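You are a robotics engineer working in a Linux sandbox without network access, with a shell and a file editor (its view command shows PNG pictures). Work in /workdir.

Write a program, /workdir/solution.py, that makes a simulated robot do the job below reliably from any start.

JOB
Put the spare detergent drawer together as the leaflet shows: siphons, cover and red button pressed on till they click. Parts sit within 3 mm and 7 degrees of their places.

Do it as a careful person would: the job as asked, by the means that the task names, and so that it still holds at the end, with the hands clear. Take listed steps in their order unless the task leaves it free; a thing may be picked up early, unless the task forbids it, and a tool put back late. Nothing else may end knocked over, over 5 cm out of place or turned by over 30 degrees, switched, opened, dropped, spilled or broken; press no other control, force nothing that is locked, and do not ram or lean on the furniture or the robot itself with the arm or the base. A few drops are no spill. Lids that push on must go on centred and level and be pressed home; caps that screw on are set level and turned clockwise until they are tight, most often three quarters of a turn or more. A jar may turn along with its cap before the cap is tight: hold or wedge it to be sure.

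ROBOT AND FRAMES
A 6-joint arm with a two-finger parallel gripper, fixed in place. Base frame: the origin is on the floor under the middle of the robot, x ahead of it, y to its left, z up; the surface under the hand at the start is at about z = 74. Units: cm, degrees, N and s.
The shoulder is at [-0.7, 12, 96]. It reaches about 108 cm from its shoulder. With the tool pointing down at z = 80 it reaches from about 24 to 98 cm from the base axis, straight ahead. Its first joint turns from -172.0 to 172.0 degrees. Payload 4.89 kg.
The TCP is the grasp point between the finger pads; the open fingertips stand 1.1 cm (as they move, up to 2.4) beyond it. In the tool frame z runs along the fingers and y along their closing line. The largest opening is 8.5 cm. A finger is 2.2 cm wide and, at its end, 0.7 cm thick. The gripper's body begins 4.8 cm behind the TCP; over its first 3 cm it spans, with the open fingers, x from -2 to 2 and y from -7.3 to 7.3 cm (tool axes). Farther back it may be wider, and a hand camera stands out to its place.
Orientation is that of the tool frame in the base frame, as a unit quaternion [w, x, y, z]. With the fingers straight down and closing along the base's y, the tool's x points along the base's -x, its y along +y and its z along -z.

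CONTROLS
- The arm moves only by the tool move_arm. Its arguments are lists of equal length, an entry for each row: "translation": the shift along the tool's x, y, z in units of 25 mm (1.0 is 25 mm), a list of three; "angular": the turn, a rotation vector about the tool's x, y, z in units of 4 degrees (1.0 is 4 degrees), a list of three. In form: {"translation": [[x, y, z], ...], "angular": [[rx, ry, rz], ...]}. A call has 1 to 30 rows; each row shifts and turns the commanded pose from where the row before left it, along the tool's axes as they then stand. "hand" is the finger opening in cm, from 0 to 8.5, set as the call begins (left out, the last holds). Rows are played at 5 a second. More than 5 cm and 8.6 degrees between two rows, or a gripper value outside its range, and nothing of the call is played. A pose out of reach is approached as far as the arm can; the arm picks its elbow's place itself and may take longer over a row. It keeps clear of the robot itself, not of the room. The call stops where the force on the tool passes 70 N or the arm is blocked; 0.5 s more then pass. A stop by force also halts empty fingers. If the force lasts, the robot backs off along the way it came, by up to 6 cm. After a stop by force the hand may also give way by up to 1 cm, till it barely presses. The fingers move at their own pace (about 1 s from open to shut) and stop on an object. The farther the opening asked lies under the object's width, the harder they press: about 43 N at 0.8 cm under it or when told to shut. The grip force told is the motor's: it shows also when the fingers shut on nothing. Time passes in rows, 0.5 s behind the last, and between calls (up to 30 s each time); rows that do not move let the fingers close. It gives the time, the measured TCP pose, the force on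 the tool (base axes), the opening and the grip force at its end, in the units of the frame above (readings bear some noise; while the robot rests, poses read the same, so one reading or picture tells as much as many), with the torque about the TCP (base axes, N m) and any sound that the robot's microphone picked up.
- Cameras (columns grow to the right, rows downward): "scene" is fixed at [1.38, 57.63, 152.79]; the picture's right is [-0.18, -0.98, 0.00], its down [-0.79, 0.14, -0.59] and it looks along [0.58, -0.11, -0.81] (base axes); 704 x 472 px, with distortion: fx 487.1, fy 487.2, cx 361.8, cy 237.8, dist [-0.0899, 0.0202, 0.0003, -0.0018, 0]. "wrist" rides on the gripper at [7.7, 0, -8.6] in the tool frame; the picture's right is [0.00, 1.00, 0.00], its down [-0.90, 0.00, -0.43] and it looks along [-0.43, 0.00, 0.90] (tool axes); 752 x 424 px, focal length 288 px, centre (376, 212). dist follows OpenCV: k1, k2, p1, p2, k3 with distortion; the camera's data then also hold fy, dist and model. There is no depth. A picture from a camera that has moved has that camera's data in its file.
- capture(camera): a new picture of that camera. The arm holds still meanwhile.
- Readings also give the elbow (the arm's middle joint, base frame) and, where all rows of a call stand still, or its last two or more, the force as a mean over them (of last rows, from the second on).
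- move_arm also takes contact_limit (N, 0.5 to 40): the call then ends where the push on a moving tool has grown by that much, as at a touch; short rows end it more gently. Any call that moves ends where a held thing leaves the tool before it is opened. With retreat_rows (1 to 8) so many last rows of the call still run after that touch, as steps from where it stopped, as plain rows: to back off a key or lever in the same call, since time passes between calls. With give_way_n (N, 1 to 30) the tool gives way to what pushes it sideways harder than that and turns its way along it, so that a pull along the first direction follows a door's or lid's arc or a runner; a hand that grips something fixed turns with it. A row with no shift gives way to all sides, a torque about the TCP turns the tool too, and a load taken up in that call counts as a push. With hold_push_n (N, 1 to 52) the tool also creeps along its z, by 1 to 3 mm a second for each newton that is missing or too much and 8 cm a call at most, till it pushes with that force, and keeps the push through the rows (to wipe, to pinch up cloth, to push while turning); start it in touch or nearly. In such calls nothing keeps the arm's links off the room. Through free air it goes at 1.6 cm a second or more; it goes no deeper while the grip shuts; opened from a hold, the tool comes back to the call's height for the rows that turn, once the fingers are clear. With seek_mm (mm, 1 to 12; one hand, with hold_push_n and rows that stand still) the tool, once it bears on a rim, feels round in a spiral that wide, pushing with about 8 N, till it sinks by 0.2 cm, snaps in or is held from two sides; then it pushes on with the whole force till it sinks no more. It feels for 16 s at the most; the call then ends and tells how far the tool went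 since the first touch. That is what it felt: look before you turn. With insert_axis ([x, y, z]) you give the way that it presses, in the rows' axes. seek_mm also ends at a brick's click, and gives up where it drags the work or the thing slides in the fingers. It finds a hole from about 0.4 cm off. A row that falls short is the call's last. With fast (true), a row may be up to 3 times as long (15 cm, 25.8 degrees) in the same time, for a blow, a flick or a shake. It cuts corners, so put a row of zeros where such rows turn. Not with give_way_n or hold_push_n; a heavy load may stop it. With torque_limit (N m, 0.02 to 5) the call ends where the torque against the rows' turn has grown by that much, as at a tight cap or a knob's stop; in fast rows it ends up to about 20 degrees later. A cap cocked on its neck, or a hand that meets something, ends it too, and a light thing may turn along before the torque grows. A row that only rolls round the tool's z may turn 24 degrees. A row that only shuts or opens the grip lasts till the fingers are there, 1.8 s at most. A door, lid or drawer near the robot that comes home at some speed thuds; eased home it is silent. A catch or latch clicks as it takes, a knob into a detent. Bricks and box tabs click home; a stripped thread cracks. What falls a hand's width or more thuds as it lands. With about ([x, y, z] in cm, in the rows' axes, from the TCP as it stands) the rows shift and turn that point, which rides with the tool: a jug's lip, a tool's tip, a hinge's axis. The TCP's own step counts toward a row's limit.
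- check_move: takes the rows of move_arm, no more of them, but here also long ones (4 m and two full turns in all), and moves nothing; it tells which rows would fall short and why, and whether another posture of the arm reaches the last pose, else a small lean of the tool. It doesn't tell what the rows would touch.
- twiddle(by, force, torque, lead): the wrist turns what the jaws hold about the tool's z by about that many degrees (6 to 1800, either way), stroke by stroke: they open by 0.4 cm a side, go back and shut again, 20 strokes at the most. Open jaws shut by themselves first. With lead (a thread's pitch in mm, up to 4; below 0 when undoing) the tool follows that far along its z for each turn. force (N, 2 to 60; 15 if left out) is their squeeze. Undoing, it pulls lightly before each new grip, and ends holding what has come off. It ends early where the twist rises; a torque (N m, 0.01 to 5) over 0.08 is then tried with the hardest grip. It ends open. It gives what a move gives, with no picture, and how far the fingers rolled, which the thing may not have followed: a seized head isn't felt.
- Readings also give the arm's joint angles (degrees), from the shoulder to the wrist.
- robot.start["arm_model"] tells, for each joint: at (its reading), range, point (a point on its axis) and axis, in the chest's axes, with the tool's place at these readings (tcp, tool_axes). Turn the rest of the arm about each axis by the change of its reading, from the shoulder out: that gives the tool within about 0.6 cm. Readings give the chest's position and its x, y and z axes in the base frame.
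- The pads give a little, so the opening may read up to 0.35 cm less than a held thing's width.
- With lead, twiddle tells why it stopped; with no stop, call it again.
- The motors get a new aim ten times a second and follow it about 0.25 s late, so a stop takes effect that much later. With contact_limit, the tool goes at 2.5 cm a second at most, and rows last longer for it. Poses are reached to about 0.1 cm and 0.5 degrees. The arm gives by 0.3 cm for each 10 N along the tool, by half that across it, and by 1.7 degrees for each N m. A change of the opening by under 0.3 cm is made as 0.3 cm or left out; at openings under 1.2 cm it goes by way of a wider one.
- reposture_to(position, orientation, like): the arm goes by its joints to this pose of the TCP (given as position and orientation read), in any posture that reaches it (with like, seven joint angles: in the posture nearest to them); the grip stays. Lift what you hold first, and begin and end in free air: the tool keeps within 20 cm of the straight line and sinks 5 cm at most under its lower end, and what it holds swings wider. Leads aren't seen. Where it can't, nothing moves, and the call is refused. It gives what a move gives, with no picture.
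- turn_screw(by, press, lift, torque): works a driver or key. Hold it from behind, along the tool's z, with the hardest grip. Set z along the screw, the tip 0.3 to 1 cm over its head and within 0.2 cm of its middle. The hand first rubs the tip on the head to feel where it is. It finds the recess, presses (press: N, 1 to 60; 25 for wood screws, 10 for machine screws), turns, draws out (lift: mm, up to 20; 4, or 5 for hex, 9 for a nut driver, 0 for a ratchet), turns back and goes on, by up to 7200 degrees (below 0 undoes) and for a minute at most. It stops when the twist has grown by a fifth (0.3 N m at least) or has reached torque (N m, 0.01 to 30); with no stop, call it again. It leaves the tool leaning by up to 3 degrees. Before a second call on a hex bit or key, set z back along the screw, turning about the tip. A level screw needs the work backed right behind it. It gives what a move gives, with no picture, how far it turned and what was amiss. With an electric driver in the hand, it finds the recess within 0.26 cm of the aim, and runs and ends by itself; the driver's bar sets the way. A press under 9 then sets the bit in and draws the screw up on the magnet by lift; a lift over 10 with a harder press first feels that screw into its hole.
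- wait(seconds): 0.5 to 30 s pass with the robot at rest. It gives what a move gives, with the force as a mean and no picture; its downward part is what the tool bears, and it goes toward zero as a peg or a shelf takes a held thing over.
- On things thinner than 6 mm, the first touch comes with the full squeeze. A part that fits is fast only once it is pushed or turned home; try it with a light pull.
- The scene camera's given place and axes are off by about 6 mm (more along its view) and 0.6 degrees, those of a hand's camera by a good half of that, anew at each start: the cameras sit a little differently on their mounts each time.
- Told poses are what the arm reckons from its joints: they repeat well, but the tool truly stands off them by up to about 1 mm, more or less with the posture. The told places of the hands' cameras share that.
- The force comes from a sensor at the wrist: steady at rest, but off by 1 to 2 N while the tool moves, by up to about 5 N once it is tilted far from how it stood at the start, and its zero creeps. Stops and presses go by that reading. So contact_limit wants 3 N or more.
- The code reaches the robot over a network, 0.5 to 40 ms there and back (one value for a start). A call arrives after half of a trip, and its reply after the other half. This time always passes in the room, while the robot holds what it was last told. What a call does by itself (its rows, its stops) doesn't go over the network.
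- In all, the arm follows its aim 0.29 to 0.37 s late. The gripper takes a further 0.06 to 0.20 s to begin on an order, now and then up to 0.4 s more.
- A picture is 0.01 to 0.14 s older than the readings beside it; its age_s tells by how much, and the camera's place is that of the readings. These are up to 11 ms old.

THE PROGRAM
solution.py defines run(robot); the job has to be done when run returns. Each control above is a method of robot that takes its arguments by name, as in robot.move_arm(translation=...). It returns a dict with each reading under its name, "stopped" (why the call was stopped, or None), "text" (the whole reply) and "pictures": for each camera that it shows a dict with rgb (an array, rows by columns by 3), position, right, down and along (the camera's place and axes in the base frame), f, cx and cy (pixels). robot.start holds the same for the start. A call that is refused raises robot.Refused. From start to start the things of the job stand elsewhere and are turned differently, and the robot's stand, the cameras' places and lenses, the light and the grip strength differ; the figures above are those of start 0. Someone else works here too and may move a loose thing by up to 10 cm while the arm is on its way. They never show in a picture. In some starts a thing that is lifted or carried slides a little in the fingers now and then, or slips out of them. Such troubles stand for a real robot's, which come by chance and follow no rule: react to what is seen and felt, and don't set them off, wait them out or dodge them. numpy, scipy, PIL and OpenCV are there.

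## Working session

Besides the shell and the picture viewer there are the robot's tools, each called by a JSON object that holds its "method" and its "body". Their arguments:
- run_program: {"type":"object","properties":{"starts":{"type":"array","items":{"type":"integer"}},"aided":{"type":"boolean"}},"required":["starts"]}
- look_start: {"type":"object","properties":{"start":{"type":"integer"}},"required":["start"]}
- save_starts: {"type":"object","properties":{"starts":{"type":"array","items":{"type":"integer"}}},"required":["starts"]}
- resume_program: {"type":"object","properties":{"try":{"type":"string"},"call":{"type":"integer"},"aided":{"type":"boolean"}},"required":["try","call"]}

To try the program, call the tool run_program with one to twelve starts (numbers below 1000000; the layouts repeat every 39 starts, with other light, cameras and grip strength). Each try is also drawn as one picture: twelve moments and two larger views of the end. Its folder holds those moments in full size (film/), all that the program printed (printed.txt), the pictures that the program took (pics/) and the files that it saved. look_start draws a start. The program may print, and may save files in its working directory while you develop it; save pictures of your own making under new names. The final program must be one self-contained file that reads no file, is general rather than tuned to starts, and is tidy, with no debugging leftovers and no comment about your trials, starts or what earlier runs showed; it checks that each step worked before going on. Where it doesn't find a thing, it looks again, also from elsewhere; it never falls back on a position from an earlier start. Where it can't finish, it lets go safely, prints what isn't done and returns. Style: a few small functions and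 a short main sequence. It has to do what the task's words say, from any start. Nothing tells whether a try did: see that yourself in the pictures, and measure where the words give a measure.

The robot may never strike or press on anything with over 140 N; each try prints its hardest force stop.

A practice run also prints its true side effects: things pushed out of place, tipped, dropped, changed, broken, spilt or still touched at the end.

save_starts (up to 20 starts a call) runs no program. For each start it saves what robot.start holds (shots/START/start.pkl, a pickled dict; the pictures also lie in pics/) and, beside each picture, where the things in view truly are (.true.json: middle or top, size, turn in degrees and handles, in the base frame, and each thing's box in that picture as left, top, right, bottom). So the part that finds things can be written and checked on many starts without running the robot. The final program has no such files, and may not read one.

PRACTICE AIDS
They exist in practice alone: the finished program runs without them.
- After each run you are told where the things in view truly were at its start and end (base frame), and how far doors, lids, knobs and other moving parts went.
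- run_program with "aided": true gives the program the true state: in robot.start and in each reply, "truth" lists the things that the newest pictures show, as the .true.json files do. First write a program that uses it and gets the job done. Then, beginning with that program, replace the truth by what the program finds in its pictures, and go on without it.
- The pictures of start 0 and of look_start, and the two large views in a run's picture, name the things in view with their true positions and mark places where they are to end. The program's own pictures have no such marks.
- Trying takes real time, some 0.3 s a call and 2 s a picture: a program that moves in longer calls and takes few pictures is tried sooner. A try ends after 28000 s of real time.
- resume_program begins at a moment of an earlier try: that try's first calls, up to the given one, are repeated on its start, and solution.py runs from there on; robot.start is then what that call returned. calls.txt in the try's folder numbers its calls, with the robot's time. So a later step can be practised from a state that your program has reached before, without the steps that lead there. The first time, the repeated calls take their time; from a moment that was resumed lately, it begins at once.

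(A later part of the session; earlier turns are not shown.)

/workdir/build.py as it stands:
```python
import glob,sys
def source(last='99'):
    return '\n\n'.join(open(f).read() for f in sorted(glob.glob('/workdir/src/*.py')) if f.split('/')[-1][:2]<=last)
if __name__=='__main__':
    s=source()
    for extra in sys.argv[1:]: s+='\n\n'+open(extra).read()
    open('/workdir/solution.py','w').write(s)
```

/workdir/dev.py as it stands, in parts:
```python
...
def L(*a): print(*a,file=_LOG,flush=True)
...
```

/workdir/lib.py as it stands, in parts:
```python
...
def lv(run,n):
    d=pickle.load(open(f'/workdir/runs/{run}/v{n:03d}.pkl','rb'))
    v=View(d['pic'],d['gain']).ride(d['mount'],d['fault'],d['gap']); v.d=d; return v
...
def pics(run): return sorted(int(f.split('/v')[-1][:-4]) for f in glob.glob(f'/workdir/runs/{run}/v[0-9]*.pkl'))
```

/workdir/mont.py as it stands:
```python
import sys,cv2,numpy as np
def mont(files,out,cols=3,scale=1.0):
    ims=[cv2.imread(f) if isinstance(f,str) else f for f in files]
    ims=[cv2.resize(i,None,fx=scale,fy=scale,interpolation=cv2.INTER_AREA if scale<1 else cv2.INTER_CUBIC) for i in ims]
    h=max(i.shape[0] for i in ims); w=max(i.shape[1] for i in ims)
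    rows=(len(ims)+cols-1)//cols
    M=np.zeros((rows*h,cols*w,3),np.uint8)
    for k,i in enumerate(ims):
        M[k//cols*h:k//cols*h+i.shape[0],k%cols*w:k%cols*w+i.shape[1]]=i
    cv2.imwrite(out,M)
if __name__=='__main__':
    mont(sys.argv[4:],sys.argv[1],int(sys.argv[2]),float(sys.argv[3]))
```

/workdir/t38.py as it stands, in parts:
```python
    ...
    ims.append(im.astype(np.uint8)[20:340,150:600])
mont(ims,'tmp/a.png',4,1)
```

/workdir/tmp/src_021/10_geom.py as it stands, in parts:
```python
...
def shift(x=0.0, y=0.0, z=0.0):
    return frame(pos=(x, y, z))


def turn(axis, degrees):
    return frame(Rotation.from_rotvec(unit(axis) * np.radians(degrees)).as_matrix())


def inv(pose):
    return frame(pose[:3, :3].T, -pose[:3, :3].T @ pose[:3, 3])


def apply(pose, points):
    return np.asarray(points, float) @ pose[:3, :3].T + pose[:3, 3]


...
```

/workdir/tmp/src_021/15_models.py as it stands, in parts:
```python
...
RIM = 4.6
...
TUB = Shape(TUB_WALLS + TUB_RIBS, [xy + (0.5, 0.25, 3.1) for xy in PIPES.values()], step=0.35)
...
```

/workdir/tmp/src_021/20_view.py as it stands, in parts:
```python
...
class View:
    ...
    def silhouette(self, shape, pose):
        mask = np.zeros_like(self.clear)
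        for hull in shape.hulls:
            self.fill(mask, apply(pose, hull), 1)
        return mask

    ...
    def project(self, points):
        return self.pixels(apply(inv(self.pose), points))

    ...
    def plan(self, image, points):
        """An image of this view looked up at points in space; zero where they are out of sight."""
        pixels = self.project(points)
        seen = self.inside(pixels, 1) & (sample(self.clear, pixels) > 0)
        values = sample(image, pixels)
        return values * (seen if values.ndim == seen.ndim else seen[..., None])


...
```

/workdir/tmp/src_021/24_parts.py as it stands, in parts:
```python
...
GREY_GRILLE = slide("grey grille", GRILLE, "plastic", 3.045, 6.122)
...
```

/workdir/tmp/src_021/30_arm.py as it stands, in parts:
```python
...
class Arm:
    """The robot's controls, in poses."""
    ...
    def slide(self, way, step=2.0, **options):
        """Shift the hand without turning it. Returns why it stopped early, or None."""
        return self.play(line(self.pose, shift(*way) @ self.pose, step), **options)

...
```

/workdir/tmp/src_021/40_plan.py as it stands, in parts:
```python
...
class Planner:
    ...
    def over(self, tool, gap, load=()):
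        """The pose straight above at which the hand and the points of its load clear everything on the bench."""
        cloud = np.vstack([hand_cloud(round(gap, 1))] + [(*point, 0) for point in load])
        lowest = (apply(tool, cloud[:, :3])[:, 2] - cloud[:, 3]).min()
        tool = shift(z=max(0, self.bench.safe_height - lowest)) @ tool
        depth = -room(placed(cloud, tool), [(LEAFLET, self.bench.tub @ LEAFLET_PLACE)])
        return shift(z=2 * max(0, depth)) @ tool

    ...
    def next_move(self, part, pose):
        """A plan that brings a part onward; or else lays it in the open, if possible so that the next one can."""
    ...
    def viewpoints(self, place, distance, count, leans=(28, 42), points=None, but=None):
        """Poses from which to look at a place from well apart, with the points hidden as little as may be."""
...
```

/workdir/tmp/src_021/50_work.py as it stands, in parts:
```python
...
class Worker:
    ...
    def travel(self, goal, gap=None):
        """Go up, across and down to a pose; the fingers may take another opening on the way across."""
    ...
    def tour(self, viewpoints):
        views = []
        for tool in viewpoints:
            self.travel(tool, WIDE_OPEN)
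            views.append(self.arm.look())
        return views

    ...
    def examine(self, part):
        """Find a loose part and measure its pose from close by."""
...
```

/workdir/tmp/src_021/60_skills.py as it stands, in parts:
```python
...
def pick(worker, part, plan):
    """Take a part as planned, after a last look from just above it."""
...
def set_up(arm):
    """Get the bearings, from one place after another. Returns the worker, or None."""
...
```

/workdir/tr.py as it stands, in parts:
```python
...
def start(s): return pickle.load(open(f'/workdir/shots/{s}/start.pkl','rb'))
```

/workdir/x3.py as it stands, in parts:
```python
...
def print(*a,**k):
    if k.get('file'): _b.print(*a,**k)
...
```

{"method": "run_program", "body": {"starts": [0,1,2,3,4,5,7,8,9,11,14,16], "aided": true}}

```text
start 0: the program ran to its end; ended at 123 s after 53 calls; force stops 0; side effects: none; picture: runs/023_start0/film.png
truly, at the start (base frame, cm): teal liquid gate middle [42.5, 71.5, 78.0], turned -45.0 degrees; grey powder grille middle [68.0, 26.9, 78.0], turned -45.0 degrees; yellow gel insert middle [40.7, 64.1, 78.0], turned -138.0 degrees; drawer front panel middle [29.5, 48.6, 77.9], turned -168.0 degrees; blue siphon middle [43.5, 59.0, 77.0], turned -45.0 degrees; green siphon middle [48.6, 32.1, 74.9], turned 5.0 degrees; pale blue siphon cover middle [67.3, 39.7, 76.3], turned 63.0 degrees; red release button middle [81.0, 41.7, 76.3], turned -73.0 degrees; detergent drawer tub middle [56.5, 50.9, 77.4], turned -45.0 degrees; drawer work board middle [54.8, 49.1, 75.1], turned -45.0 degrees; drawer leaflet middle [73.4, 69.2, 87.3], turned -50.0 degrees
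truly, at the end (base frame, cm): teal liquid gate middle [42.5, 71.5, 78.0], turned -45.0 degrees; grey powder grille middle [65.0, 44.5, 76.3], turned -38.0 degrees; yellow gel insert middle [40.7, 64.1, 78.0], turned -138.0 degrees; drawer front panel middle [29.5, 48.6, 77.9], turned -168.0 degrees; blue siphon middle [43.5, 59.0, 77.0], turned -45.0 degrees; green siphon middle [48.6, 32.1, 74.9], turned 5.0 degrees; pale blue siphon cover middle [67.3, 39.7, 76.3], turned 63.0 degrees; red release button middle [81.0, 41.7, 76.3], turned -73.0 degrees; detergent drawer tub middle [56.5, 50.9, 77.4], turned -45.0 degrees; drawer work board middle [54.8, 49.1, 75.1], turned -45.0 degrees; drawer leaflet middle [73.4, 69.2, 87.3], turned -50.0 degrees

start 1: the program ran to its end; ended at 148 s after 61 calls; force stops 0; side effects: none; picture: runs/023_start1/film.png
truly, at the start (base frame, cm): teal liquid gate middle [49.6, 57.3, 78.0], turned -45.0 degrees; grey powder grille middle [75.0, 12.8, 78.0], turned -45.0 degrees; yellow gel insert middle [57.9, 48.3, 78.0], turned 108.0 degrees; drawer front panel middle [37.5, 33.6, 77.3], turned 129.0 degrees; blue siphon middle [48.4, 46.9, 76.0], turned -176.0 degrees; green siphon middle [64.8, 15.7, 76.0], turned 19.0 degrees; pale blue siphon cover middle [69.9, 24.0, 76.3], turned 123.0 degrees; red release button middle [80.8, 20.2, 76.3], turned -162.0 degrees
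truly, at the end (base frame, cm): teal liquid gate middle [49.6, 57.3, 78.0], turned -45.0 degrees; grey powder grille middle [67.8, 23.1, 77.4], turned -41.0 degrees; yellow gel insert middle [57.9, 48.3, 78.0], turned 108.0 degrees; drawer front panel middle [37.5, 33.6, 77.3], turned 129.0 degrees; blue siphon middle [48.4, 46.6, 76.0], turned -100.0 degrees; pale blue siphon cover middle [69.9, 24.0, 76.3], turned 124.0 degrees; red release button middle [80.8, 20.2, 76.3], turned -162.0 degrees; detergent drawer tub middle [63.6, 36.7, 77.4], turned -45.0 degrees; drawer work board middle [61.9, 35.0, 75.1], turned -45.0 degrees; drawer leaflet middle [82.5, 52.7, 87.3], turned -40.0 degrees

start 2: the program ran to its end; ended at 131 s after 54 calls; force stops 0; side effects: none; picture: runs/023_start2/film.png
truly, at the start (base frame, cm): teal liquid gate middle [46.0, 68.0, 78.0], turned -45.0 degrees; grey powder grille middle [71.5, 23.4, 78.0], turned -45.0 degrees; yellow gel insert middle [54.4, 63.8, 78.0], turned 114.0 degrees; drawer front panel middle [28.3, 47.8, 75.2], turned 148.0 degrees; blue siphon middle [46.3, 62.8, 76.0], turned 15.0 degrees; green siphon middle [50.2, 36.3, 76.0], turned 38.0 degrees; pale blue siphon cover middle [73.2, 37.1, 76.3], turned -45.0 degrees; red release button middle [92.3, 31.2, 75.0], turned -118.0 degrees; detergent drawer tub middle [60.1, 47.3, 77.4], turned -45.0 degrees; drawer work board middle [58.3, 45.6, 75.1], turned -45.0 degrees
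truly, at the end (base frame, cm): teal liquid gate middle [46.0, 68.0, 78.0], turned -45.0 degrees; grey powder grille middle [65.8, 36.4, 76.5], turned 113.0 degrees; yellow gel insert middle [54.4, 63.8, 78.0], turned 114.0 degrees; drawer front panel middle [28.3, 47.8, 75.2], turned 148.0 degrees; blue siphon middle [46.4, 62.6, 76.0], turned -60.0 degrees; green siphon middle [50.4, 36.1, 76.0], turned -38.0 degrees; pale blue siphon cover middle [73.2, 37.1, 76.3], turned -45.0 degrees; red release button middle [92.3, 31.2, 75.0], turned -118.0 degrees; detergent drawer tub middle [60.1, 47.4, 77.4], turned -45.0 degrees; drawer work board middle [58.3, 45.6, 75.1], turned -45.0 degrees; drawer leaflet middle [74.9, 66.2, 87.3], turned -44.0 degrees

start 3: the program ran to its end; ended at 128 s after 53 calls; force stops 0; side effects: none; picture: runs/023_start3/film.png
truly, at the start (base frame, cm): teal liquid gate middle [56.6, 57.4, 78.0], turned -45.0 degrees; grey powder grille middle [82.1, 12.8, 78.0], turned -45.0 degrees; yellow gel insert middle [64.8, 51.4, 78.0], turned 82.0 degrees; drawer front panel middle [43.1, 36.1, 78.0], turned 87.0 degrees; blue siphon middle [62.7, 43.5, 76.0], turned -77.0 degrees; green siphon middle [76.4, 14.9, 76.0], turned -56.0 degrees; pale blue siphon cover middle [83.8, 26.5, 76.3], turned -45.0 degrees; red release button middle [87.0, 15.4, 76.3], turned 49.0 degrees
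truly, at the end (base frame, cm): teal liquid gate middle [56.6, 57.4, 78.0], turned -45.0 degrees; grey powder grille middle [81.7, 26.8, 77.5], turned -48.0 degrees; yellow gel insert middle [64.8, 51.4, 78.0], turned 82.0 degrees; drawer front panel middle [43.1, 36.1, 78.0], turned 87.0 degrees; blue siphon middle [62.7, 43.5, 76.0], turned -77.0 degrees; green siphon middle [76.4, 14.9, 76.0], turned -56.0 degrees; pale blue siphon cover middle [83.8, 26.5, 76.3], turned -45.0 degrees; red release button middle [87.0, 15.4, 76.3], turned 49.0 degrees; detergent drawer tub middle [70.7, 36.8, 77.4], turned -45.0 degrees; drawer work board middle [68.9, 35.0, 75.1], turned -45.0 degrees; drawer leaflet middle [86.7, 55.0, 87.3], turned -41.0 degrees

start 4: the program ran to its end; ended at 134 s after 54 calls; force stops 0; side effects: none; picture: runs/023_start4/film.png
truly, at the start (base frame, cm): teal liquid gate middle [49.6, 71.5, 78.0], turned -45.0 degrees; grey powder grille middle [75.0, 26.9, 78.0], turned -45.0 degrees; yellow gel insert middle [54.9, 60.9, 78.0], turned -19.0 degrees; drawer front panel middle [32.1, 52.1, 75.2], turned -38.0 degrees; blue siphon middle [51.8, 55.4, 76.0], turned -130.0 degrees; green siphon middle [67.2, 29.1, 76.0], turned 122.0 degrees; pale blue siphon cover middle [75.9, 39.0, 76.3], turned -154.0 degrees; red release button middle [68.4, 34.8, 76.3], turned -171.0 degrees
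truly, at the end (base frame, cm): teal liquid gate middle [49.6, 71.5, 78.0], turned -45.0 degrees; grey powder grille middle [75.5, 30.7, 76.6], turned -141.0 degrees; yellow gel insert middle [54.9, 60.9, 78.0], turned -19.0 degrees; drawer front panel middle [32.1, 52.1, 75.2], turned -38.0 degrees; blue siphon middle [51.6, 55.6, 76.0], turned 154.0 degrees; green siphon middle [67.0, 29.0, 76.0], turned -163.0 degrees; pale blue siphon cover middle [75.9, 39.0, 76.3], turned -154.0 degrees; red release button middle [68.4, 34.8, 76.3], turned -171.0 degrees; detergent drawer tub middle [63.6, 50.9, 77.4], turned -45.0 degrees; drawer work board middle [61.9, 49.1, 75.1], turned -45.0 degrees; drawer leaflet middle [77.5, 73.7, 87.3], turned -43.0 degrees

start 5: the program ran to its end; ended at 132 s after 53 calls; force stops 0; side effects: none; picture: runs/023_start5/film.png
truly, at the start (base frame, cm): teal liquid gate middle [42.5, 71.5, 78.0], turned -45.0 degrees; grey powder grille middle [68.0, 26.9, 78.0], turned -45.0 degrees; yellow gel insert middle [41.9, 63.1, 78.0], turned -59.0 degrees; drawer front panel middle [34.9, 57.6, 78.4], turned -45.0 degrees; blue siphon middle [53.5, 62.9, 76.0], turned 110.0 degrees; green siphon middle [52.6, 30.7, 75.5], turned -99.0 degrees; pale blue siphon cover middle [65.0, 39.5, 76.3], turned 151.0 degrees; red release button middle [76.1, 32.2, 76.3], turned 8.0 degrees; detergent drawer tub middle [56.5, 50.9, 77.4], turned -45.0 degrees; drawer work board middle [54.8, 49.1, 75.1], turned -45.0 degrees
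truly, at the end (base frame, cm): grey powder grille middle [75.1, 35.9, 76.7], turned -137.0 degrees; drawer front panel middle [34.9, 57.6, 78.4], turned -45.0 degrees; blue siphon middle [53.5, 62.9, 76.0], turned 110.0 degrees; green siphon middle [52.6, 30.7, 75.5], turned -98.0 degrees; pale blue siphon cover middle [65.0, 39.5, 76.3], turned 151.0 degrees; red release button middle [76.2, 32.0, 76.3], turned 2.0 degrees; detergent drawer tub middle [56.5, 50.9, 77.4], turned -45.0 degrees; drawer work board middle [54.8, 49.1, 75.1], turned -45.0 degrees; drawer leaflet middle [75.2, 66.9, 87.3], turned -49.0 degrees

start 7: the program ran to its end; ended at 133 s after 53 calls; force stops 0; side effects: none; picture: runs/023_start7/film.png
truly, at the start (base frame, cm): teal liquid gate middle [56.6, 71.5, 78.0], turned -45.0 degrees; grey powder grille middle [82.1, 26.9, 78.0], turned -45.0 degrees; yellow gel insert middle [65.6, 65.1, 78.0], turned -2.0 degrees; drawer front panel middle [38.2, 52.9, 75.8], turned -25.0 degrees; blue siphon middle [56.1, 58.4, 76.0], turned -180.0 degrees; green siphon middle [65.4, 36.8, 76.0], turned 105.0 degrees; pale blue siphon cover middle [86.8, 44.1, 76.3], turned -150.0 degrees; red release button middle [75.9, 34.2, 76.3], turned -99.0 degrees
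truly, at the end (base frame, cm): teal liquid gate middle [56.6, 71.5, 78.0], turned -45.0 degrees; grey powder grille middle [88.3, 30.6, 75.5], turned -142.0 degrees; yellow gel insert middle [65.6, 65.1, 78.0], turned -2.0 degrees; drawer front panel middle [38.2, 52.9, 75.8], turned -25.0 degrees; blue siphon middle [56.1, 58.4, 76.0], turned -180.0 degrees; green siphon middle [65.4, 36.8, 76.0], turned 105.0 degrees; pale blue siphon cover middle [86.8, 44.1, 76.3], turned -150.0 degrees; red release button middle [75.9, 34.2, 76.3], turned -99.0 degrees; detergent drawer tub middle [70.7, 50.9, 77.4], turned -45.0 degrees; drawer work board middle [68.9, 49.1, 75.1], turned -45.0 degrees; drawer leaflet middle [87.3, 70.5, 87.3], turned -43.0 degrees

start 8: the program ran to its end; ended at 135 s after 54 calls; force stops 0; side effects: none; picture: runs/023_start8/film.png
truly, at the start (base frame, cm): teal liquid gate middle [49.6, 64.4, 78.0], turned -45.0 degrees; grey powder grille middle [75.0, 19.9, 78.0], turned -45.0 degrees; yellow gel insert middle [48.4, 57.3, 78.0], turned 133.0 degrees; drawer front panel middle [36.6, 41.1, 75.2], turned 148.0 degrees; blue siphon middle [52.9, 52.6, 76.0], turned -76.0 degrees; green siphon middle [62.2, 18.4, 74.9], turned -8.0 degrees; pale blue siphon cover middle [79.8, 31.7, 76.3], turned -9.0 degrees; red release button middle [91.6, 29.8, 76.3], turned 157.0 degrees; detergent drawer tub middle [63.6, 43.8, 77.4], turned -45.0 degrees; drawer work board middle [61.9, 42.1, 75.1], turned -45.0 degrees
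truly, at the end (base frame, cm): teal liquid gate middle [49.6, 64.4, 78.0], turned -45.0 degrees; grey powder grille middle [71.6, 32.9, 75.5], turned 90.0 degrees; yellow gel insert middle [48.4, 57.3, 78.0], turned 133.0 degrees; drawer front panel middle [36.6, 41.1, 75.2], turned 148.0 degrees; blue siphon middle [52.9, 52.6, 76.0], turned -76.0 degrees; green siphon middle [62.2, 18.4, 74.9], turned -8.0 degrees; pale blue siphon cover middle [79.8, 31.7, 76.3], turned -9.0 degrees; red release button middle [91.6, 29.8, 76.3], turned 157.0 degrees; detergent drawer tub middle [63.6, 43.8, 77.4], turned -45.0 degrees; drawer work board middle [61.9, 42.1, 75.1], turned -45.0 degrees; drawer leaflet middle [80.0, 62.4, 87.3], turned -44.0 degrees

start 9: the program ran to its end; ended at 138 s after 54 calls; force stops 0; side effects: none; picture: runs/023_start9/film.png
truly, at the start (base frame, cm): teal liquid gate middle [49.6, 71.5, 78.0], turned -45.0 degrees; grey powder grille middle [75.0, 26.9, 78.0], turned -45.0 degrees; yellow gel insert middle [55.7, 62.1, 78.0], turned -87.0 degrees; drawer front panel middle [38.5, 47.5, 75.9], turned -6.0 degrees; blue siphon middle [47.5, 58.4, 76.0], turned 145.0 degrees; green siphon middle [68.1, 29.7, 76.0], turned -135.0 degrees; pale blue siphon cover middle [76.7, 40.7, 76.3], turned -45.0 degrees; red release button middle [82.4, 36.6, 76.3], turned -179.0 degrees
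truly, at the end (base frame, cm): teal liquid gate middle [49.6, 71.5, 78.0], turned -45.0 degrees; grey powder grille middle [73.5, 46.2, 76.5], turned 34.0 degrees; yellow gel insert middle [55.7, 62.1, 78.0], turned -87.0 degrees; drawer front panel middle [38.5, 47.5, 75.9], turned -6.0 degrees; blue siphon middle [47.5, 58.4, 76.0], turned 145.0 degrees; pale blue siphon cover middle [76.8, 40.6, 76.3], turned -45.0 degrees; red release button middle [82.4, 36.6, 76.3], turned -179.0 degrees; detergent drawer tub middle [63.6, 50.9, 77.4], turned -45.0 degrees; drawer work board middle [61.9, 49.1, 75.1], turned -45.0 degrees; drawer leaflet middle [75.5, 73.5, 87.3], turned -50.0 degrees

start 11: the program ran to its end; ended at 136 s after 54 calls; force stops 0; side effects: none; picture: runs/023_start11/film.png
truly, at the start (base frame, cm): teal liquid gate middle [49.6, 64.4, 78.0], turned -45.0 degrees; grey powder grille middle [75.0, 19.9, 78.0], turned -45.0 degrees; yellow gel insert middle [49.9, 52.5, 78.0], turned -174.0 degrees; drawer front panel middle [42.0, 50.5, 78.4], turned -45.0 degrees; blue siphon middle [53.8, 72.8, 74.9], turned 115.0 degrees; green siphon middle [66.1, 14.5, 74.9], turned -155.0 degrees; pale blue siphon cover middle [75.3, 36.0, 76.3], turned 130.0 degrees; red release button middle [88.0, 34.2, 76.3], turned 36.0 degrees
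truly, at the end (base frame, cm): teal liquid gate middle [49.6, 64.4, 78.0], turned -45.0 degrees; grey powder grille middle [79.1, 23.2, 75.5], turned -135.0 degrees; yellow gel insert middle [49.9, 52.5, 78.0], turned -174.0 degrees; drawer front panel middle [42.0, 50.5, 78.4], turned -45.0 degrees; blue siphon middle [53.8, 72.8, 74.9], turned 115.0 degrees; green siphon middle [66.1, 14.5, 74.9], turned -155.0 degrees; pale blue siphon cover middle [75.3, 36.0, 76.3], turned 130.0 degrees; red release button middle [88.0, 34.2, 76.3], turned 36.0 degrees; detergent drawer tub middle [63.6, 43.8, 77.4], turned -45.0 degrees; drawer work board middle [61.9, 42.1, 75.1], turned -45.0 degrees; drawer leaflet middle [78.8, 62.4, 87.3], turned -46.0 degrees

start 14: the program ran to its end; ended at 151 s after 60 calls; force stops 0; side effects: none; picture: runs/023_start14/film.png
truly, at the start (base frame, cm): teal liquid gate middle [56.6, 57.3, 78.0], turned -45.0 degrees; grey powder grille middle [82.1, 12.8, 78.0], turned -45.0 degrees; yellow gel insert middle [64.1, 53.2, 78.0], turned -31.0 degrees; drawer front panel middle [44.8, 31.2, 75.3], turned 167.0 degrees; blue siphon middle [55.8, 48.0, 76.0], turned -143.0 degrees; green siphon middle [56.1, 22.1, 74.9], turned -89.0 degrees; pale blue siphon cover middle [89.3, 24.4, 76.3], turned -58.0 degrees; red release button middle [74.3, 21.7, 76.3], turned -126.0 degrees
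truly, at the end (base frame, cm): teal liquid gate middle [56.6, 57.3, 78.0], turned -45.0 degrees; grey powder grille middle [73.0, 34.8, 78.1], turned -137.0 degrees; drawer front panel middle [44.8, 31.2, 75.3], turned 167.0 degrees; green siphon middle [56.1, 22.1, 74.9], turned -89.0 degrees; pale blue siphon cover middle [89.3, 24.4, 76.3], turned -58.0 degrees; red release button middle [74.3, 21.7, 76.3], turned -126.0 degrees; detergent drawer tub middle [70.7, 36.7, 77.4], turned -45.0 degrees; drawer work board middle [68.9, 35.0, 75.1], turned -45.0 degrees; drawer leaflet middle [90.6, 53.5, 87.3], turned -44.0 degrees

start 16: the program ran to its end; ended at 142 s after 54 calls; force stops 0; side effects: none; picture: runs/023_start16/film.png
truly, at the start (base frame, cm): teal liquid gate middle [56.6, 64.4, 78.0], turned -45.0 degrees; grey powder grille middle [82.1, 19.9, 78.0], turned -45.0 degrees; yellow gel insert middle [62.0, 56.8, 78.0], turned -33.0 degrees; drawer front panel middle [57.3, 38.5, 78.4], turned -37.0 degrees; blue siphon middle [61.1, 65.2, 76.0], turned 65.0 degrees; green siphon middle [67.9, 19.3, 74.9], turned -52.0 degrees; pale blue siphon cover middle [85.9, 36.6, 76.3], turned 40.0 degrees; red release button middle [93.9, 28.1, 76.3], turned 121.0 degrees; drawer work board middle [68.9, 42.1, 75.1], turned -45.0 degrees; detergent drawer tub middle [70.7, 43.8, 77.4], turned -45.0 degrees
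truly, at the end (base frame, cm): teal liquid gate middle [56.6, 64.4, 78.0], turned -45.0 degrees; grey powder grille middle [89.2, 30.3, 76.3], turned 136.0 degrees; yellow gel insert middle [62.0, 56.8, 78.0], turned -33.0 degrees; drawer front panel middle [57.3, 38.5, 78.4], turned -38.0 degrees; blue siphon middle [60.9, 65.3, 76.0], turned 141.0 degrees; pale blue siphon cover middle [85.9, 36.6, 76.3], turned 40.0 degrees; red release button middle [93.9, 28.1, 76.3], turned 121.0 degrees; detergent drawer tub middle [70.7, 43.8, 77.4], turned -45.0 degrees; drawer work board middle [68.9, 42.1, 75.1], turned -45.0 degrees; drawer leaflet middle [89.7, 60.6, 87.3], turned -41.0 degrees
```

```bash
cd /workdir && cat > x4.py <<'EOF'
def _run(robot):
    rng=np.random.default_rng(int(np.asarray(robot.start['pictures']['wrist']['rgb']).sum()))
    w=set_up(Arm(robot)); arm=w.arm; part=GREY_GRILLE
    w.examine(part); plan=w.planner.next_move(part,w.bench.poses[part]); pick(w,part,plan)
    goal=shift(*(w.bench.tub[:3,:3]@(rng.uniform(-1.5,2.5),rng.uniform(-4,1),0)))@w.over(plan.target@plan.grasp@turn(Z,rng.uniform(-15,15))@turn(X,rng.uniform(-6,6)))
    try:
        w.travel(goal); arm.slide(w.bench.tub[:3,:3]@(-4,2,0),hand=2.0)
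    except Trouble: pass
    w.held=None; w.bench.poses.pop(part,None); arm.slide(3*Z)
    L('DROPPED')
    mid=apply(w.bench.tub,(3,3,RIM))
    w.tour(w.planner.viewpoints(mid,23,4,(42,28))+w.planner.viewpoints(mid,25,2,(55,48)))
EOF
python build.py dev.py x4.py
```

```text
(no output)
```

{"method": "run_program", "body": {"starts": [0,1,2,3,4,5,7,8,9,11], "aided": true}}

```text
start 0: the program ran to its end; ended at 126 s after 53 calls; force stops 0; side effects: none; picture: runs/024_start0/film.png
truly, at the start (base frame, cm): teal liquid gate middle [42.5, 71.5, 78.0], turned -45.0 degrees; grey powder grille middle [68.0, 26.9, 78.0], turned -45.0 degrees; yellow gel insert middle [40.7, 64.1, 78.0], turned -138.0 degrees; drawer front panel middle [29.5, 48.6, 77.9], turned -168.0 degrees; blue siphon middle [43.5, 59.0, 77.0], turned -45.0 degrees; green siphon middle [48.6, 32.1, 74.9], turned 5.0 degrees; pale blue siphon cover middle [67.3, 39.7, 76.3], turned 63.0 degrees; red release button middle [81.0, 41.7, 76.3], turned -73.0 degrees; detergent drawer tub middle [56.5, 50.9, 77.4], turned -45.0 degrees; drawer work board middle [54.8, 49.1, 75.1], turned -45.0 degrees; drawer leaflet middle [73.4, 69.2, 87.3], turned -50.0 degrees
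truly, at the end (base frame, cm): teal liquid gate middle [42.5, 71.5, 78.0], turned -45.0 degrees; grey powder grille middle [57.9, 47.9, 78.2], turned 39.0 degrees; yellow gel insert middle [40.7, 64.1, 78.0], turned -138.0 degrees; drawer front panel middle [29.5, 48.6, 77.9], turned -168.0 degrees; blue siphon middle [43.5, 59.0, 77.0], turned -45.0 degrees; green siphon middle [48.6, 32.1, 74.9], turned 5.0 degrees; pale blue siphon cover middle [67.3, 39.7, 76.3], turned 63.0 degrees; red release button middle [81.0, 41.7, 76.3], turned -73.0 degrees; detergent drawer tub middle [56.5, 50.9, 77.4], turned -45.0 degrees; drawer work board middle [54.8, 49.1, 75.1], turned -45.0 degrees; drawer leaflet middle [73.4, 69.2, 87.3], turned -50.0 degrees

start 1: the program ran to its end; ended at 157 s after 65 calls; force stops 0; side effects: none; picture: runs/024_start1/film.png
truly, at the start (base frame, cm): teal liquid gate middle [49.6, 57.3, 78.0], turned -45.0 degrees; grey powder grille middle [75.0, 12.8, 78.0], turned -45.0 degrees; yellow gel insert middle [57.9, 48.3, 78.0], turned 108.0 degrees; drawer front panel middle [37.5, 33.6, 77.3], turned 129.0 degrees; blue siphon middle [48.4, 46.9, 76.0], turned -176.0 degrees; green siphon middle [64.8, 15.7, 76.0], turned 19.0 degrees; pale blue siphon cover middle [69.9, 24.0, 76.3], turned 123.0 degrees; red release button middle [80.8, 20.2, 76.3], turned -162.0 degrees
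truly, at the end (base frame, cm): grey powder grille middle [68.7, 37.7, 80.1], turned 35.0 degrees; yellow gel insert middle [57.9, 48.3, 78.0], turned 108.0 degrees; drawer front panel middle [37.5, 33.6, 77.3], turned 129.0 degrees; blue siphon middle [48.4, 47.1, 76.0], turned 109.0 degrees; green siphon middle [64.7, 15.9, 76.0], turned 94.0 degrees; pale blue siphon cover middle [69.9, 24.0, 76.3], turned 123.0 degrees; red release button middle [80.8, 20.2, 76.3], turned -162.0 degrees; detergent drawer tub middle [63.6, 36.7, 77.4], turned -45.0 degrees; drawer work board middle [61.9, 35.0, 75.1], turned -45.0 degrees; drawer leaflet middle [82.5, 52.7, 87.3], turned -40.0 degrees

start 2: the program ran to its end; ended at 131 s after 54 calls; force stops 0; side effects: none; picture: runs/024_start2/film.png
truly, at the start (base frame, cm): teal liquid gate middle [46.0, 68.0, 78.0], turned -45.0 degrees; grey powder grille middle [71.5, 23.4, 78.0], turned -45.0 degrees; yellow gel insert middle [54.4, 63.8, 78.0], turned 114.0 degrees; drawer front panel middle [28.3, 47.8, 75.2], turned 148.0 degrees; blue siphon middle [46.3, 62.8, 76.0], turned 15.0 degrees; green siphon middle [50.2, 36.3, 76.0], turned 38.0 degrees; pale blue siphon cover middle [73.2, 37.1, 76.3], turned -45.0 degrees; red release button middle [92.3, 31.2, 75.0], turned -118.0 degrees; detergent drawer tub middle [60.1, 47.3, 77.4], turned -45.0 degrees; drawer work board middle [58.3, 45.6, 75.1], turned -45.0 degrees
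truly, at the end (base frame, cm): teal liquid gate middle [46.0, 68.0, 78.0], turned -45.0 degrees; grey powder grille middle [65.9, 48.8, 80.0], turned -3.0 degrees; yellow gel insert middle [54.4, 63.8, 78.0], turned 114.0 degrees; drawer front panel middle [28.3, 47.8, 75.2], turned 148.0 degrees; blue siphon middle [46.4, 62.6, 76.0], turned -60.0 degrees; green siphon middle [50.4, 36.1, 76.0], turned -38.0 degrees; pale blue siphon cover middle [73.2, 37.1, 76.3], turned -45.0 degrees; red release button middle [92.3, 31.2, 75.0], turned -118.0 degrees; detergent drawer tub middle [60.1, 47.3, 77.4], turned -45.0 degrees; drawer work board middle [58.3, 45.6, 75.1], turned -45.0 degrees; drawer leaflet middle [74.9, 66.2, 87.3], turned -44.0 degrees

start 3: the program ran to its end; ended at 144 s after 59 calls; force stops 0; side effects: none; picture: runs/024_start3/film.png
truly, at the start (base frame, cm): teal liquid gate middle [56.6, 57.4, 78.0], turned -45.0 degrees; grey powder grille middle [82.1, 12.8, 78.0], turned -45.0 degrees; yellow gel insert middle [64.8, 51.4, 78.0], turned 82.0 degrees; drawer front panel middle [43.1, 36.1, 78.0], turned 87.0 degrees; blue siphon middle [62.7, 43.5, 76.0], turned -77.0 degrees; green siphon middle [76.4, 14.9, 76.0], turned -56.0 degrees; pale blue siphon cover middle [83.8, 26.5, 76.3], turned -45.0 degrees; red release button middle [87.0, 15.4, 76.3], turned 49.0 degrees
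truly, at the end (base frame, cm): teal liquid gate middle [56.6, 57.4, 78.0], turned -45.0 degrees; grey powder grille middle [76.0, 37.6, 79.8], turned -68.0 degrees; yellow gel insert middle [64.8, 51.4, 78.0], turned 82.0 degrees; drawer front panel middle [43.1, 36.1, 78.0], turned 87.0 degrees; blue siphon middle [62.7, 43.5, 76.0], turned -77.0 degrees; green siphon middle [76.4, 14.9, 76.0], turned -56.0 degrees; pale blue siphon cover middle [83.8, 26.5, 76.3], turned -45.0 degrees; red release button middle [87.0, 15.4, 76.3], turned 49.0 degrees; detergent drawer tub middle [70.7, 36.8, 77.4], turned -45.0 degrees; drawer work board middle [68.9, 35.0, 75.1], turned -45.0 degrees; drawer leaflet middle [86.7, 55.0, 87.3], turned -41.0 degrees

start 4: the program ran to its end; ended at 136 s after 54 calls; force stops 0; side effects: none; picture: runs/024_start4/film.png
truly, at the start (base frame, cm): teal liquid gate middle [49.6, 71.5, 78.0], turned -45.0 degrees; grey powder grille middle [75.0, 26.9, 78.0], turned -45.0 degrees; yellow gel insert middle [54.9, 60.9, 78.0], turned -19.0 degrees; drawer front panel middle [32.1, 52.1, 75.2], turned -38.0 degrees; blue siphon middle [51.8, 55.4, 76.0], turned -130.0 degrees; green siphon middle [67.2, 29.1, 76.0], turned 122.0 degrees; pale blue siphon cover middle [75.9, 39.0, 76.3], turned -154.0 degrees; red release button middle [68.4, 34.8, 76.3], turned -171.0 degrees
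truly, at the end (base frame, cm): teal liquid gate middle [49.6, 71.5, 78.0], turned -45.0 degrees; grey powder grille middle [64.9, 48.0, 78.1], turned 40.0 degrees; yellow gel insert middle [54.9, 60.9, 78.0], turned -19.0 degrees; drawer front panel middle [32.1, 52.1, 75.2], turned -38.0 degrees; blue siphon middle [51.6, 55.6, 76.0], turned 154.0 degrees; green siphon middle [67.0, 29.0, 76.0], turned -163.0 degrees; pale blue siphon cover middle [75.9, 39.0, 76.3], turned -154.0 degrees; red release button middle [68.4, 34.8, 76.3], turned -171.0 degrees; detergent drawer tub middle [63.6, 50.9, 77.4], turned -45.0 degrees; drawer work board middle [61.9, 49.1, 75.1], turned -45.0 degrees; drawer leaflet middle [77.5, 73.7, 87.3], turned -43.0 degrees

start 5: the program ran to its end; ended at 133 s after 53 calls; force stops 0; side effects: none; picture: runs/024_start5/film.png
truly, at the start (base frame, cm): teal liquid gate middle [42.5, 71.5, 78.0], turned -45.0 degrees; grey powder grille middle [68.0, 26.9, 78.0], turned -45.0 degrees; yellow gel insert middle [41.9, 63.1, 78.0], turned -59.0 degrees; drawer front panel middle [34.9, 57.6, 78.4], turned -45.0 degrees; blue siphon middle [53.5, 62.9, 76.0], turned 110.0 degrees; green siphon middle [52.6, 30.7, 75.5], turned -99.0 degrees; pale blue siphon cover middle [65.0, 39.5, 76.3], turned 151.0 degrees; red release button middle [76.1, 32.2, 76.3], turned 8.0 degrees; detergent drawer tub middle [56.5, 50.9, 77.4], turned -45.0 degrees; drawer work board middle [54.8, 49.1, 75.1], turned -45.0 degrees
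truly, at the end (base frame, cm): grey powder grille middle [58.4, 48.4, 78.7], turned 57.0 degrees; drawer front panel middle [34.9, 57.6, 78.4], turned -45.0 degrees; blue siphon middle [53.5, 62.9, 76.0], turned 110.0 degrees; green siphon middle [52.6, 30.7, 75.5], turned -98.0 degrees; pale blue siphon cover middle [65.0, 39.5, 76.3], turned 151.0 degrees; red release button middle [76.1, 32.2, 76.3], turned 7.0 degrees; detergent drawer tub middle [56.5, 50.9, 77.4], turned -45.0 degrees; drawer work board middle [54.8, 49.1, 75.1], turned -45.0 degrees; drawer leaflet middle [75.2, 66.9, 87.3], turned -49.0 degrees

start 7: the program ran to its end; ended at 155 s after 60 calls; force stops 0; side effects: none; picture: runs/024_start7/film.png
truly, at the start (base frame, cm): teal liquid gate middle [56.6, 71.5, 78.0], turned -45.0 degrees; grey powder grille middle [82.1, 26.9, 78.0], turned -45.0 degrees; yellow gel insert middle [65.6, 65.1, 78.0], turned -2.0 degrees; drawer front panel middle [38.2, 52.9, 75.8], turned -25.0 degrees; blue siphon middle [56.1, 58.4, 76.0], turned -180.0 degrees; green siphon middle [65.4, 36.8, 76.0], turned 105.0 degrees; pale blue siphon cover middle [86.8, 44.1, 76.3], turned -150.0 degrees; red release button middle [75.9, 34.2, 76.3], turned -99.0 degrees
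truly, at the end (base frame, cm): grey powder grille middle [65.8, 51.0, 77.9], turned -72.0 degrees; yellow gel insert middle [65.6, 65.1, 78.0], turned -2.0 degrees; drawer front panel middle [38.2, 52.9, 75.8], turned -25.0 degrees; blue siphon middle [56.1, 58.4, 76.0], turned -180.0 degrees; green siphon middle [65.4, 36.8, 76.0], turned 105.0 degrees; pale blue siphon cover middle [86.8, 44.1, 76.3], turned -150.0 degrees; red release button middle [75.9, 34.2, 76.3], turned -99.0 degrees; detergent drawer tub middle [70.7, 50.9, 77.4], turned -45.0 degrees; drawer work board middle [68.9, 49.1, 75.1], turned -45.0 degrees; drawer leaflet middle [87.3, 70.5, 87.3], turned -43.0 degrees

start 8: the program ran to its end; ended at 132 s after 54 calls; force stops 0; side effects: none; picture: runs/024_start8/film.png
truly, at the start (base frame, cm): teal liquid gate middle [49.6, 64.4, 78.0], turned -45.0 degrees; grey powder grille middle [75.0, 19.9, 78.0], turned -45.0 degrees; yellow gel insert middle [48.4, 57.3, 78.0], turned 133.0 degrees; drawer front panel middle [36.6, 41.1, 75.2], turned 148.0 degrees; blue siphon middle [52.9, 52.6, 76.0], turned -76.0 degrees; green siphon middle [62.2, 18.4, 74.9], turned -8.0 degrees; pale blue siphon cover middle [79.8, 31.7, 76.3], turned -9.0 degrees; red release button middle [91.6, 29.8, 76.3], turned 157.0 degrees; detergent drawer tub middle [63.6, 43.8, 77.4], turned -45.0 degrees; drawer work board middle [61.9, 42.1, 75.1], turned -45.0 degrees
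truly, at the end (base frame, cm): teal liquid gate middle [49.6, 64.4, 78.0], turned -45.0 degrees; grey powder grille middle [66.8, 42.7, 78.5], turned -141.0 degrees; yellow gel insert middle [48.4, 57.3, 78.0], turned 133.0 degrees; drawer front panel middle [36.6, 41.1, 75.2], turned 148.0 degrees; blue siphon middle [52.9, 52.6, 76.0], turned -76.0 degrees; green siphon middle [62.2, 18.4, 74.9], turned -8.0 degrees; pale blue siphon cover middle [79.8, 31.7, 76.3], turned -9.0 degrees; red release button middle [91.6, 29.8, 76.3], turned 157.0 degrees; detergent drawer tub middle [63.6, 43.8, 77.4], turned -45.0 degrees; drawer work board middle [61.9, 42.1, 75.1], turned -45.0 degrees; drawer leaflet middle [80.0, 62.4, 87.3], turned -44.0 degrees

start 9: the program ran to its end; ended at 136 s after 54 calls; force stops 0; side effects: none; picture: runs/024_start9/film.png
truly, at the start (base frame, cm): teal liquid gate middle [49.6, 71.5, 78.0], turned -45.0 degrees; grey powder grille middle [75.0, 26.9, 78.0], turned -45.0 degrees; yellow gel insert middle [55.7, 62.1, 78.0], turned -87.0 degrees; drawer front panel middle [38.5, 47.5, 75.9], turned -6.0 degrees; blue siphon middle [47.5, 58.4, 76.0], turned 145.0 degrees; green siphon middle [68.1, 29.7, 76.0], turned -135.0 degrees; pale blue siphon cover middle [76.7, 40.7, 76.3], turned -45.0 degrees; red release button middle [82.4, 36.6, 76.3], turned -179.0 degrees
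truly, at the end (base frame, cm): teal liquid gate middle [49.6, 71.5, 78.0], turned -45.0 degrees; grey powder grille middle [67.1, 49.9, 80.1], turned -9.0 degrees; yellow gel insert middle [55.7, 62.1, 78.0], turned -87.0 degrees; drawer front panel middle [38.5, 47.5, 75.9], turned -6.0 degrees; blue siphon middle [47.5, 58.4, 76.0], turned 145.0 degrees; pale blue siphon cover middle [76.7, 40.7, 76.3], turned -45.0 degrees; red release button middle [82.4, 36.6, 76.3], turned -179.0 degrees; detergent drawer tub middle [63.6, 50.9, 77.4], turned -45.0 degrees; drawer work board middle [61.9, 49.1, 75.1], turned -45.0 degrees; drawer leaflet middle [75.5, 73.5, 87.3], turned -50.0 degrees

start 11: the program ran to its end; ended at 138 s after 54 calls; force stops 0; side effects: none; picture: runs/024_start11/film.png
truly, at the start (base frame, cm): teal liquid gate middle [49.6, 64.4, 78.0], turned -45.0 degrees; grey powder grille middle [75.0, 19.9, 78.0], turned -45.0 degrees; yellow gel insert middle [49.9, 52.5, 78.0], turned -174.0 degrees; drawer front panel middle [42.0, 50.5, 78.4], turned -45.0 degrees; blue siphon middle [53.8, 72.8, 74.9], turned 115.0 degrees; green siphon middle [66.1, 14.5, 74.9], turned -155.0 degrees; pale blue siphon cover middle [75.3, 36.0, 76.3], turned 130.0 degrees; red release button middle [88.0, 34.2, 76.3], turned 36.0 degrees
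truly, at the end (base frame, cm): teal liquid gate middle [49.6, 64.4, 78.0], turned -45.0 degrees; grey powder grille middle [69.7, 45.5, 79.7], turned 23.0 degrees; yellow gel insert middle [49.9, 52.5, 78.0], turned -174.0 degrees; drawer front panel middle [42.0, 50.5, 78.4], turned -45.0 degrees; blue siphon middle [53.8, 72.8, 74.9], turned 115.0 degrees; green siphon middle [66.1, 14.5, 74.9], turned -155.0 degrees; pale blue siphon cover middle [75.3, 36.0, 76.3], turned 130.0 degrees; red release button middle [88.0, 34.2, 76.3], turned 36.0 degrees; detergent drawer tub middle [63.6, 43.8, 77.4], turned -45.0 degrees; drawer work board middle [61.9, 42.1, 75.1], turned -45.0 degrees; drawer leaflet middle [78.8, 62.4, 87.3], turned -46.0 degrees
```

```bash
cd /workdir && cat > t39.py <<'EOF'
from lib import *
ims=[]
for run in ['023_start14']+sorted(d.split('/')[-1] for d in glob.glob('runs/024*')):
    ns=pics(run)[-6:]
    for n in (ns[0],ns[1]):
        v=lv(run,n); c=v.project(apply(v.d['tub'],(3,3,RIM))); im=cv2.getRectSubPix(np.clip(v.rgb[...,::-1]*300,0,255).astype(np.uint8),(240,240),tuple(map(float,c)))
        cv2.putText(im,run[4:],(2,14),0,0.5,(0,255,255)); ims.append(im)
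    t=v.d['truth']['grey powder grille']; print(run,apply(inv(v.d['tub']),t['centre']).round(1),t['tilt'])
mont(ims,'tmp/a.png',8,1)
EOF
python t39.py
```

```text
023_start14 [3.  1.6 3. ] 92
024_start0 [3.2 0.1 3.1] 96
024_start1 [2.9 5.6 5. ] 85
024_start11 [3.2 6.8 4.6] 66
024_start2 [3.2 6.3 4.9] 64
024_start3 [3.1 5.7 4.8] 60
024_start4 [2.9 0.2 3. ] 94
024_start5 [3.1 0.8 3.6] 114
024_start7 [-3.6 -2.2  2.8] 111
024_start8 [3.  2.7 3.4] 90
024_start9 [3.  3.  4.9] 131
```

View /workdir/tmp/a.png

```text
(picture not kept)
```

```bash
cd /workdir && cat > t40.py <<'EOF'
from lib import *
ims=[[],[],[]]
for run in ['023_start14']+sorted(d.split('/')[-1] for d in glob.glob('runs/024*')):
    ns=pics(run)[-6:]
    for n in (ns[1],):
        v=lv(run,n); c=tuple(map(float,v.project(apply(v.d['tub'],(2,2,RIM)))))
        sm=cv2.GaussianBlur(v.rgb,(0,0),1.5); blue=np.log((sm[...,2]+.01)/(sm[...,0]+.01)); m=v.silhouette(TUB,v.d['tub'])*v.clear
        base=np.median(blue[m>0]); val=sm.max(2); print(run,round(base,3),np.median(val[m>0]).round(2))
        tone=np.clip((blue-base-0.02)/0.03,0,1)*(blue-base<0.2)
        for k,im in enumerate([np.clip(v.rgb[...,::-1]*300,0,255),cv2.applyColorMap(np.clip(128+(blue-base)*1000,0,255).astype(np.uint8),cv2.COLORMAP_JET),np.dstack([255*tone]*3)]):
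            ims[k].append(cv2.resize(cv2.getRectSubPix(im.astype(np.uint8),(240,240),c),(176,176)))
mont(sum(ims,[]),'tmp/a.png',11,1)
EOF
python t40.py
```

```text
023_start14 0.059 0.54
024_start0 0.064 0.38
024_start1 0.068 0.46
024_start11 0.067 0.44
024_start2 0.066 0.46
024_start3 0.07 0.53
024_start4 0.08 0.43
024_start5 0.073 0.43
024_start7 0.07 0.42
024_start8 0.069 0.44
024_start9 0.074 0.42
```

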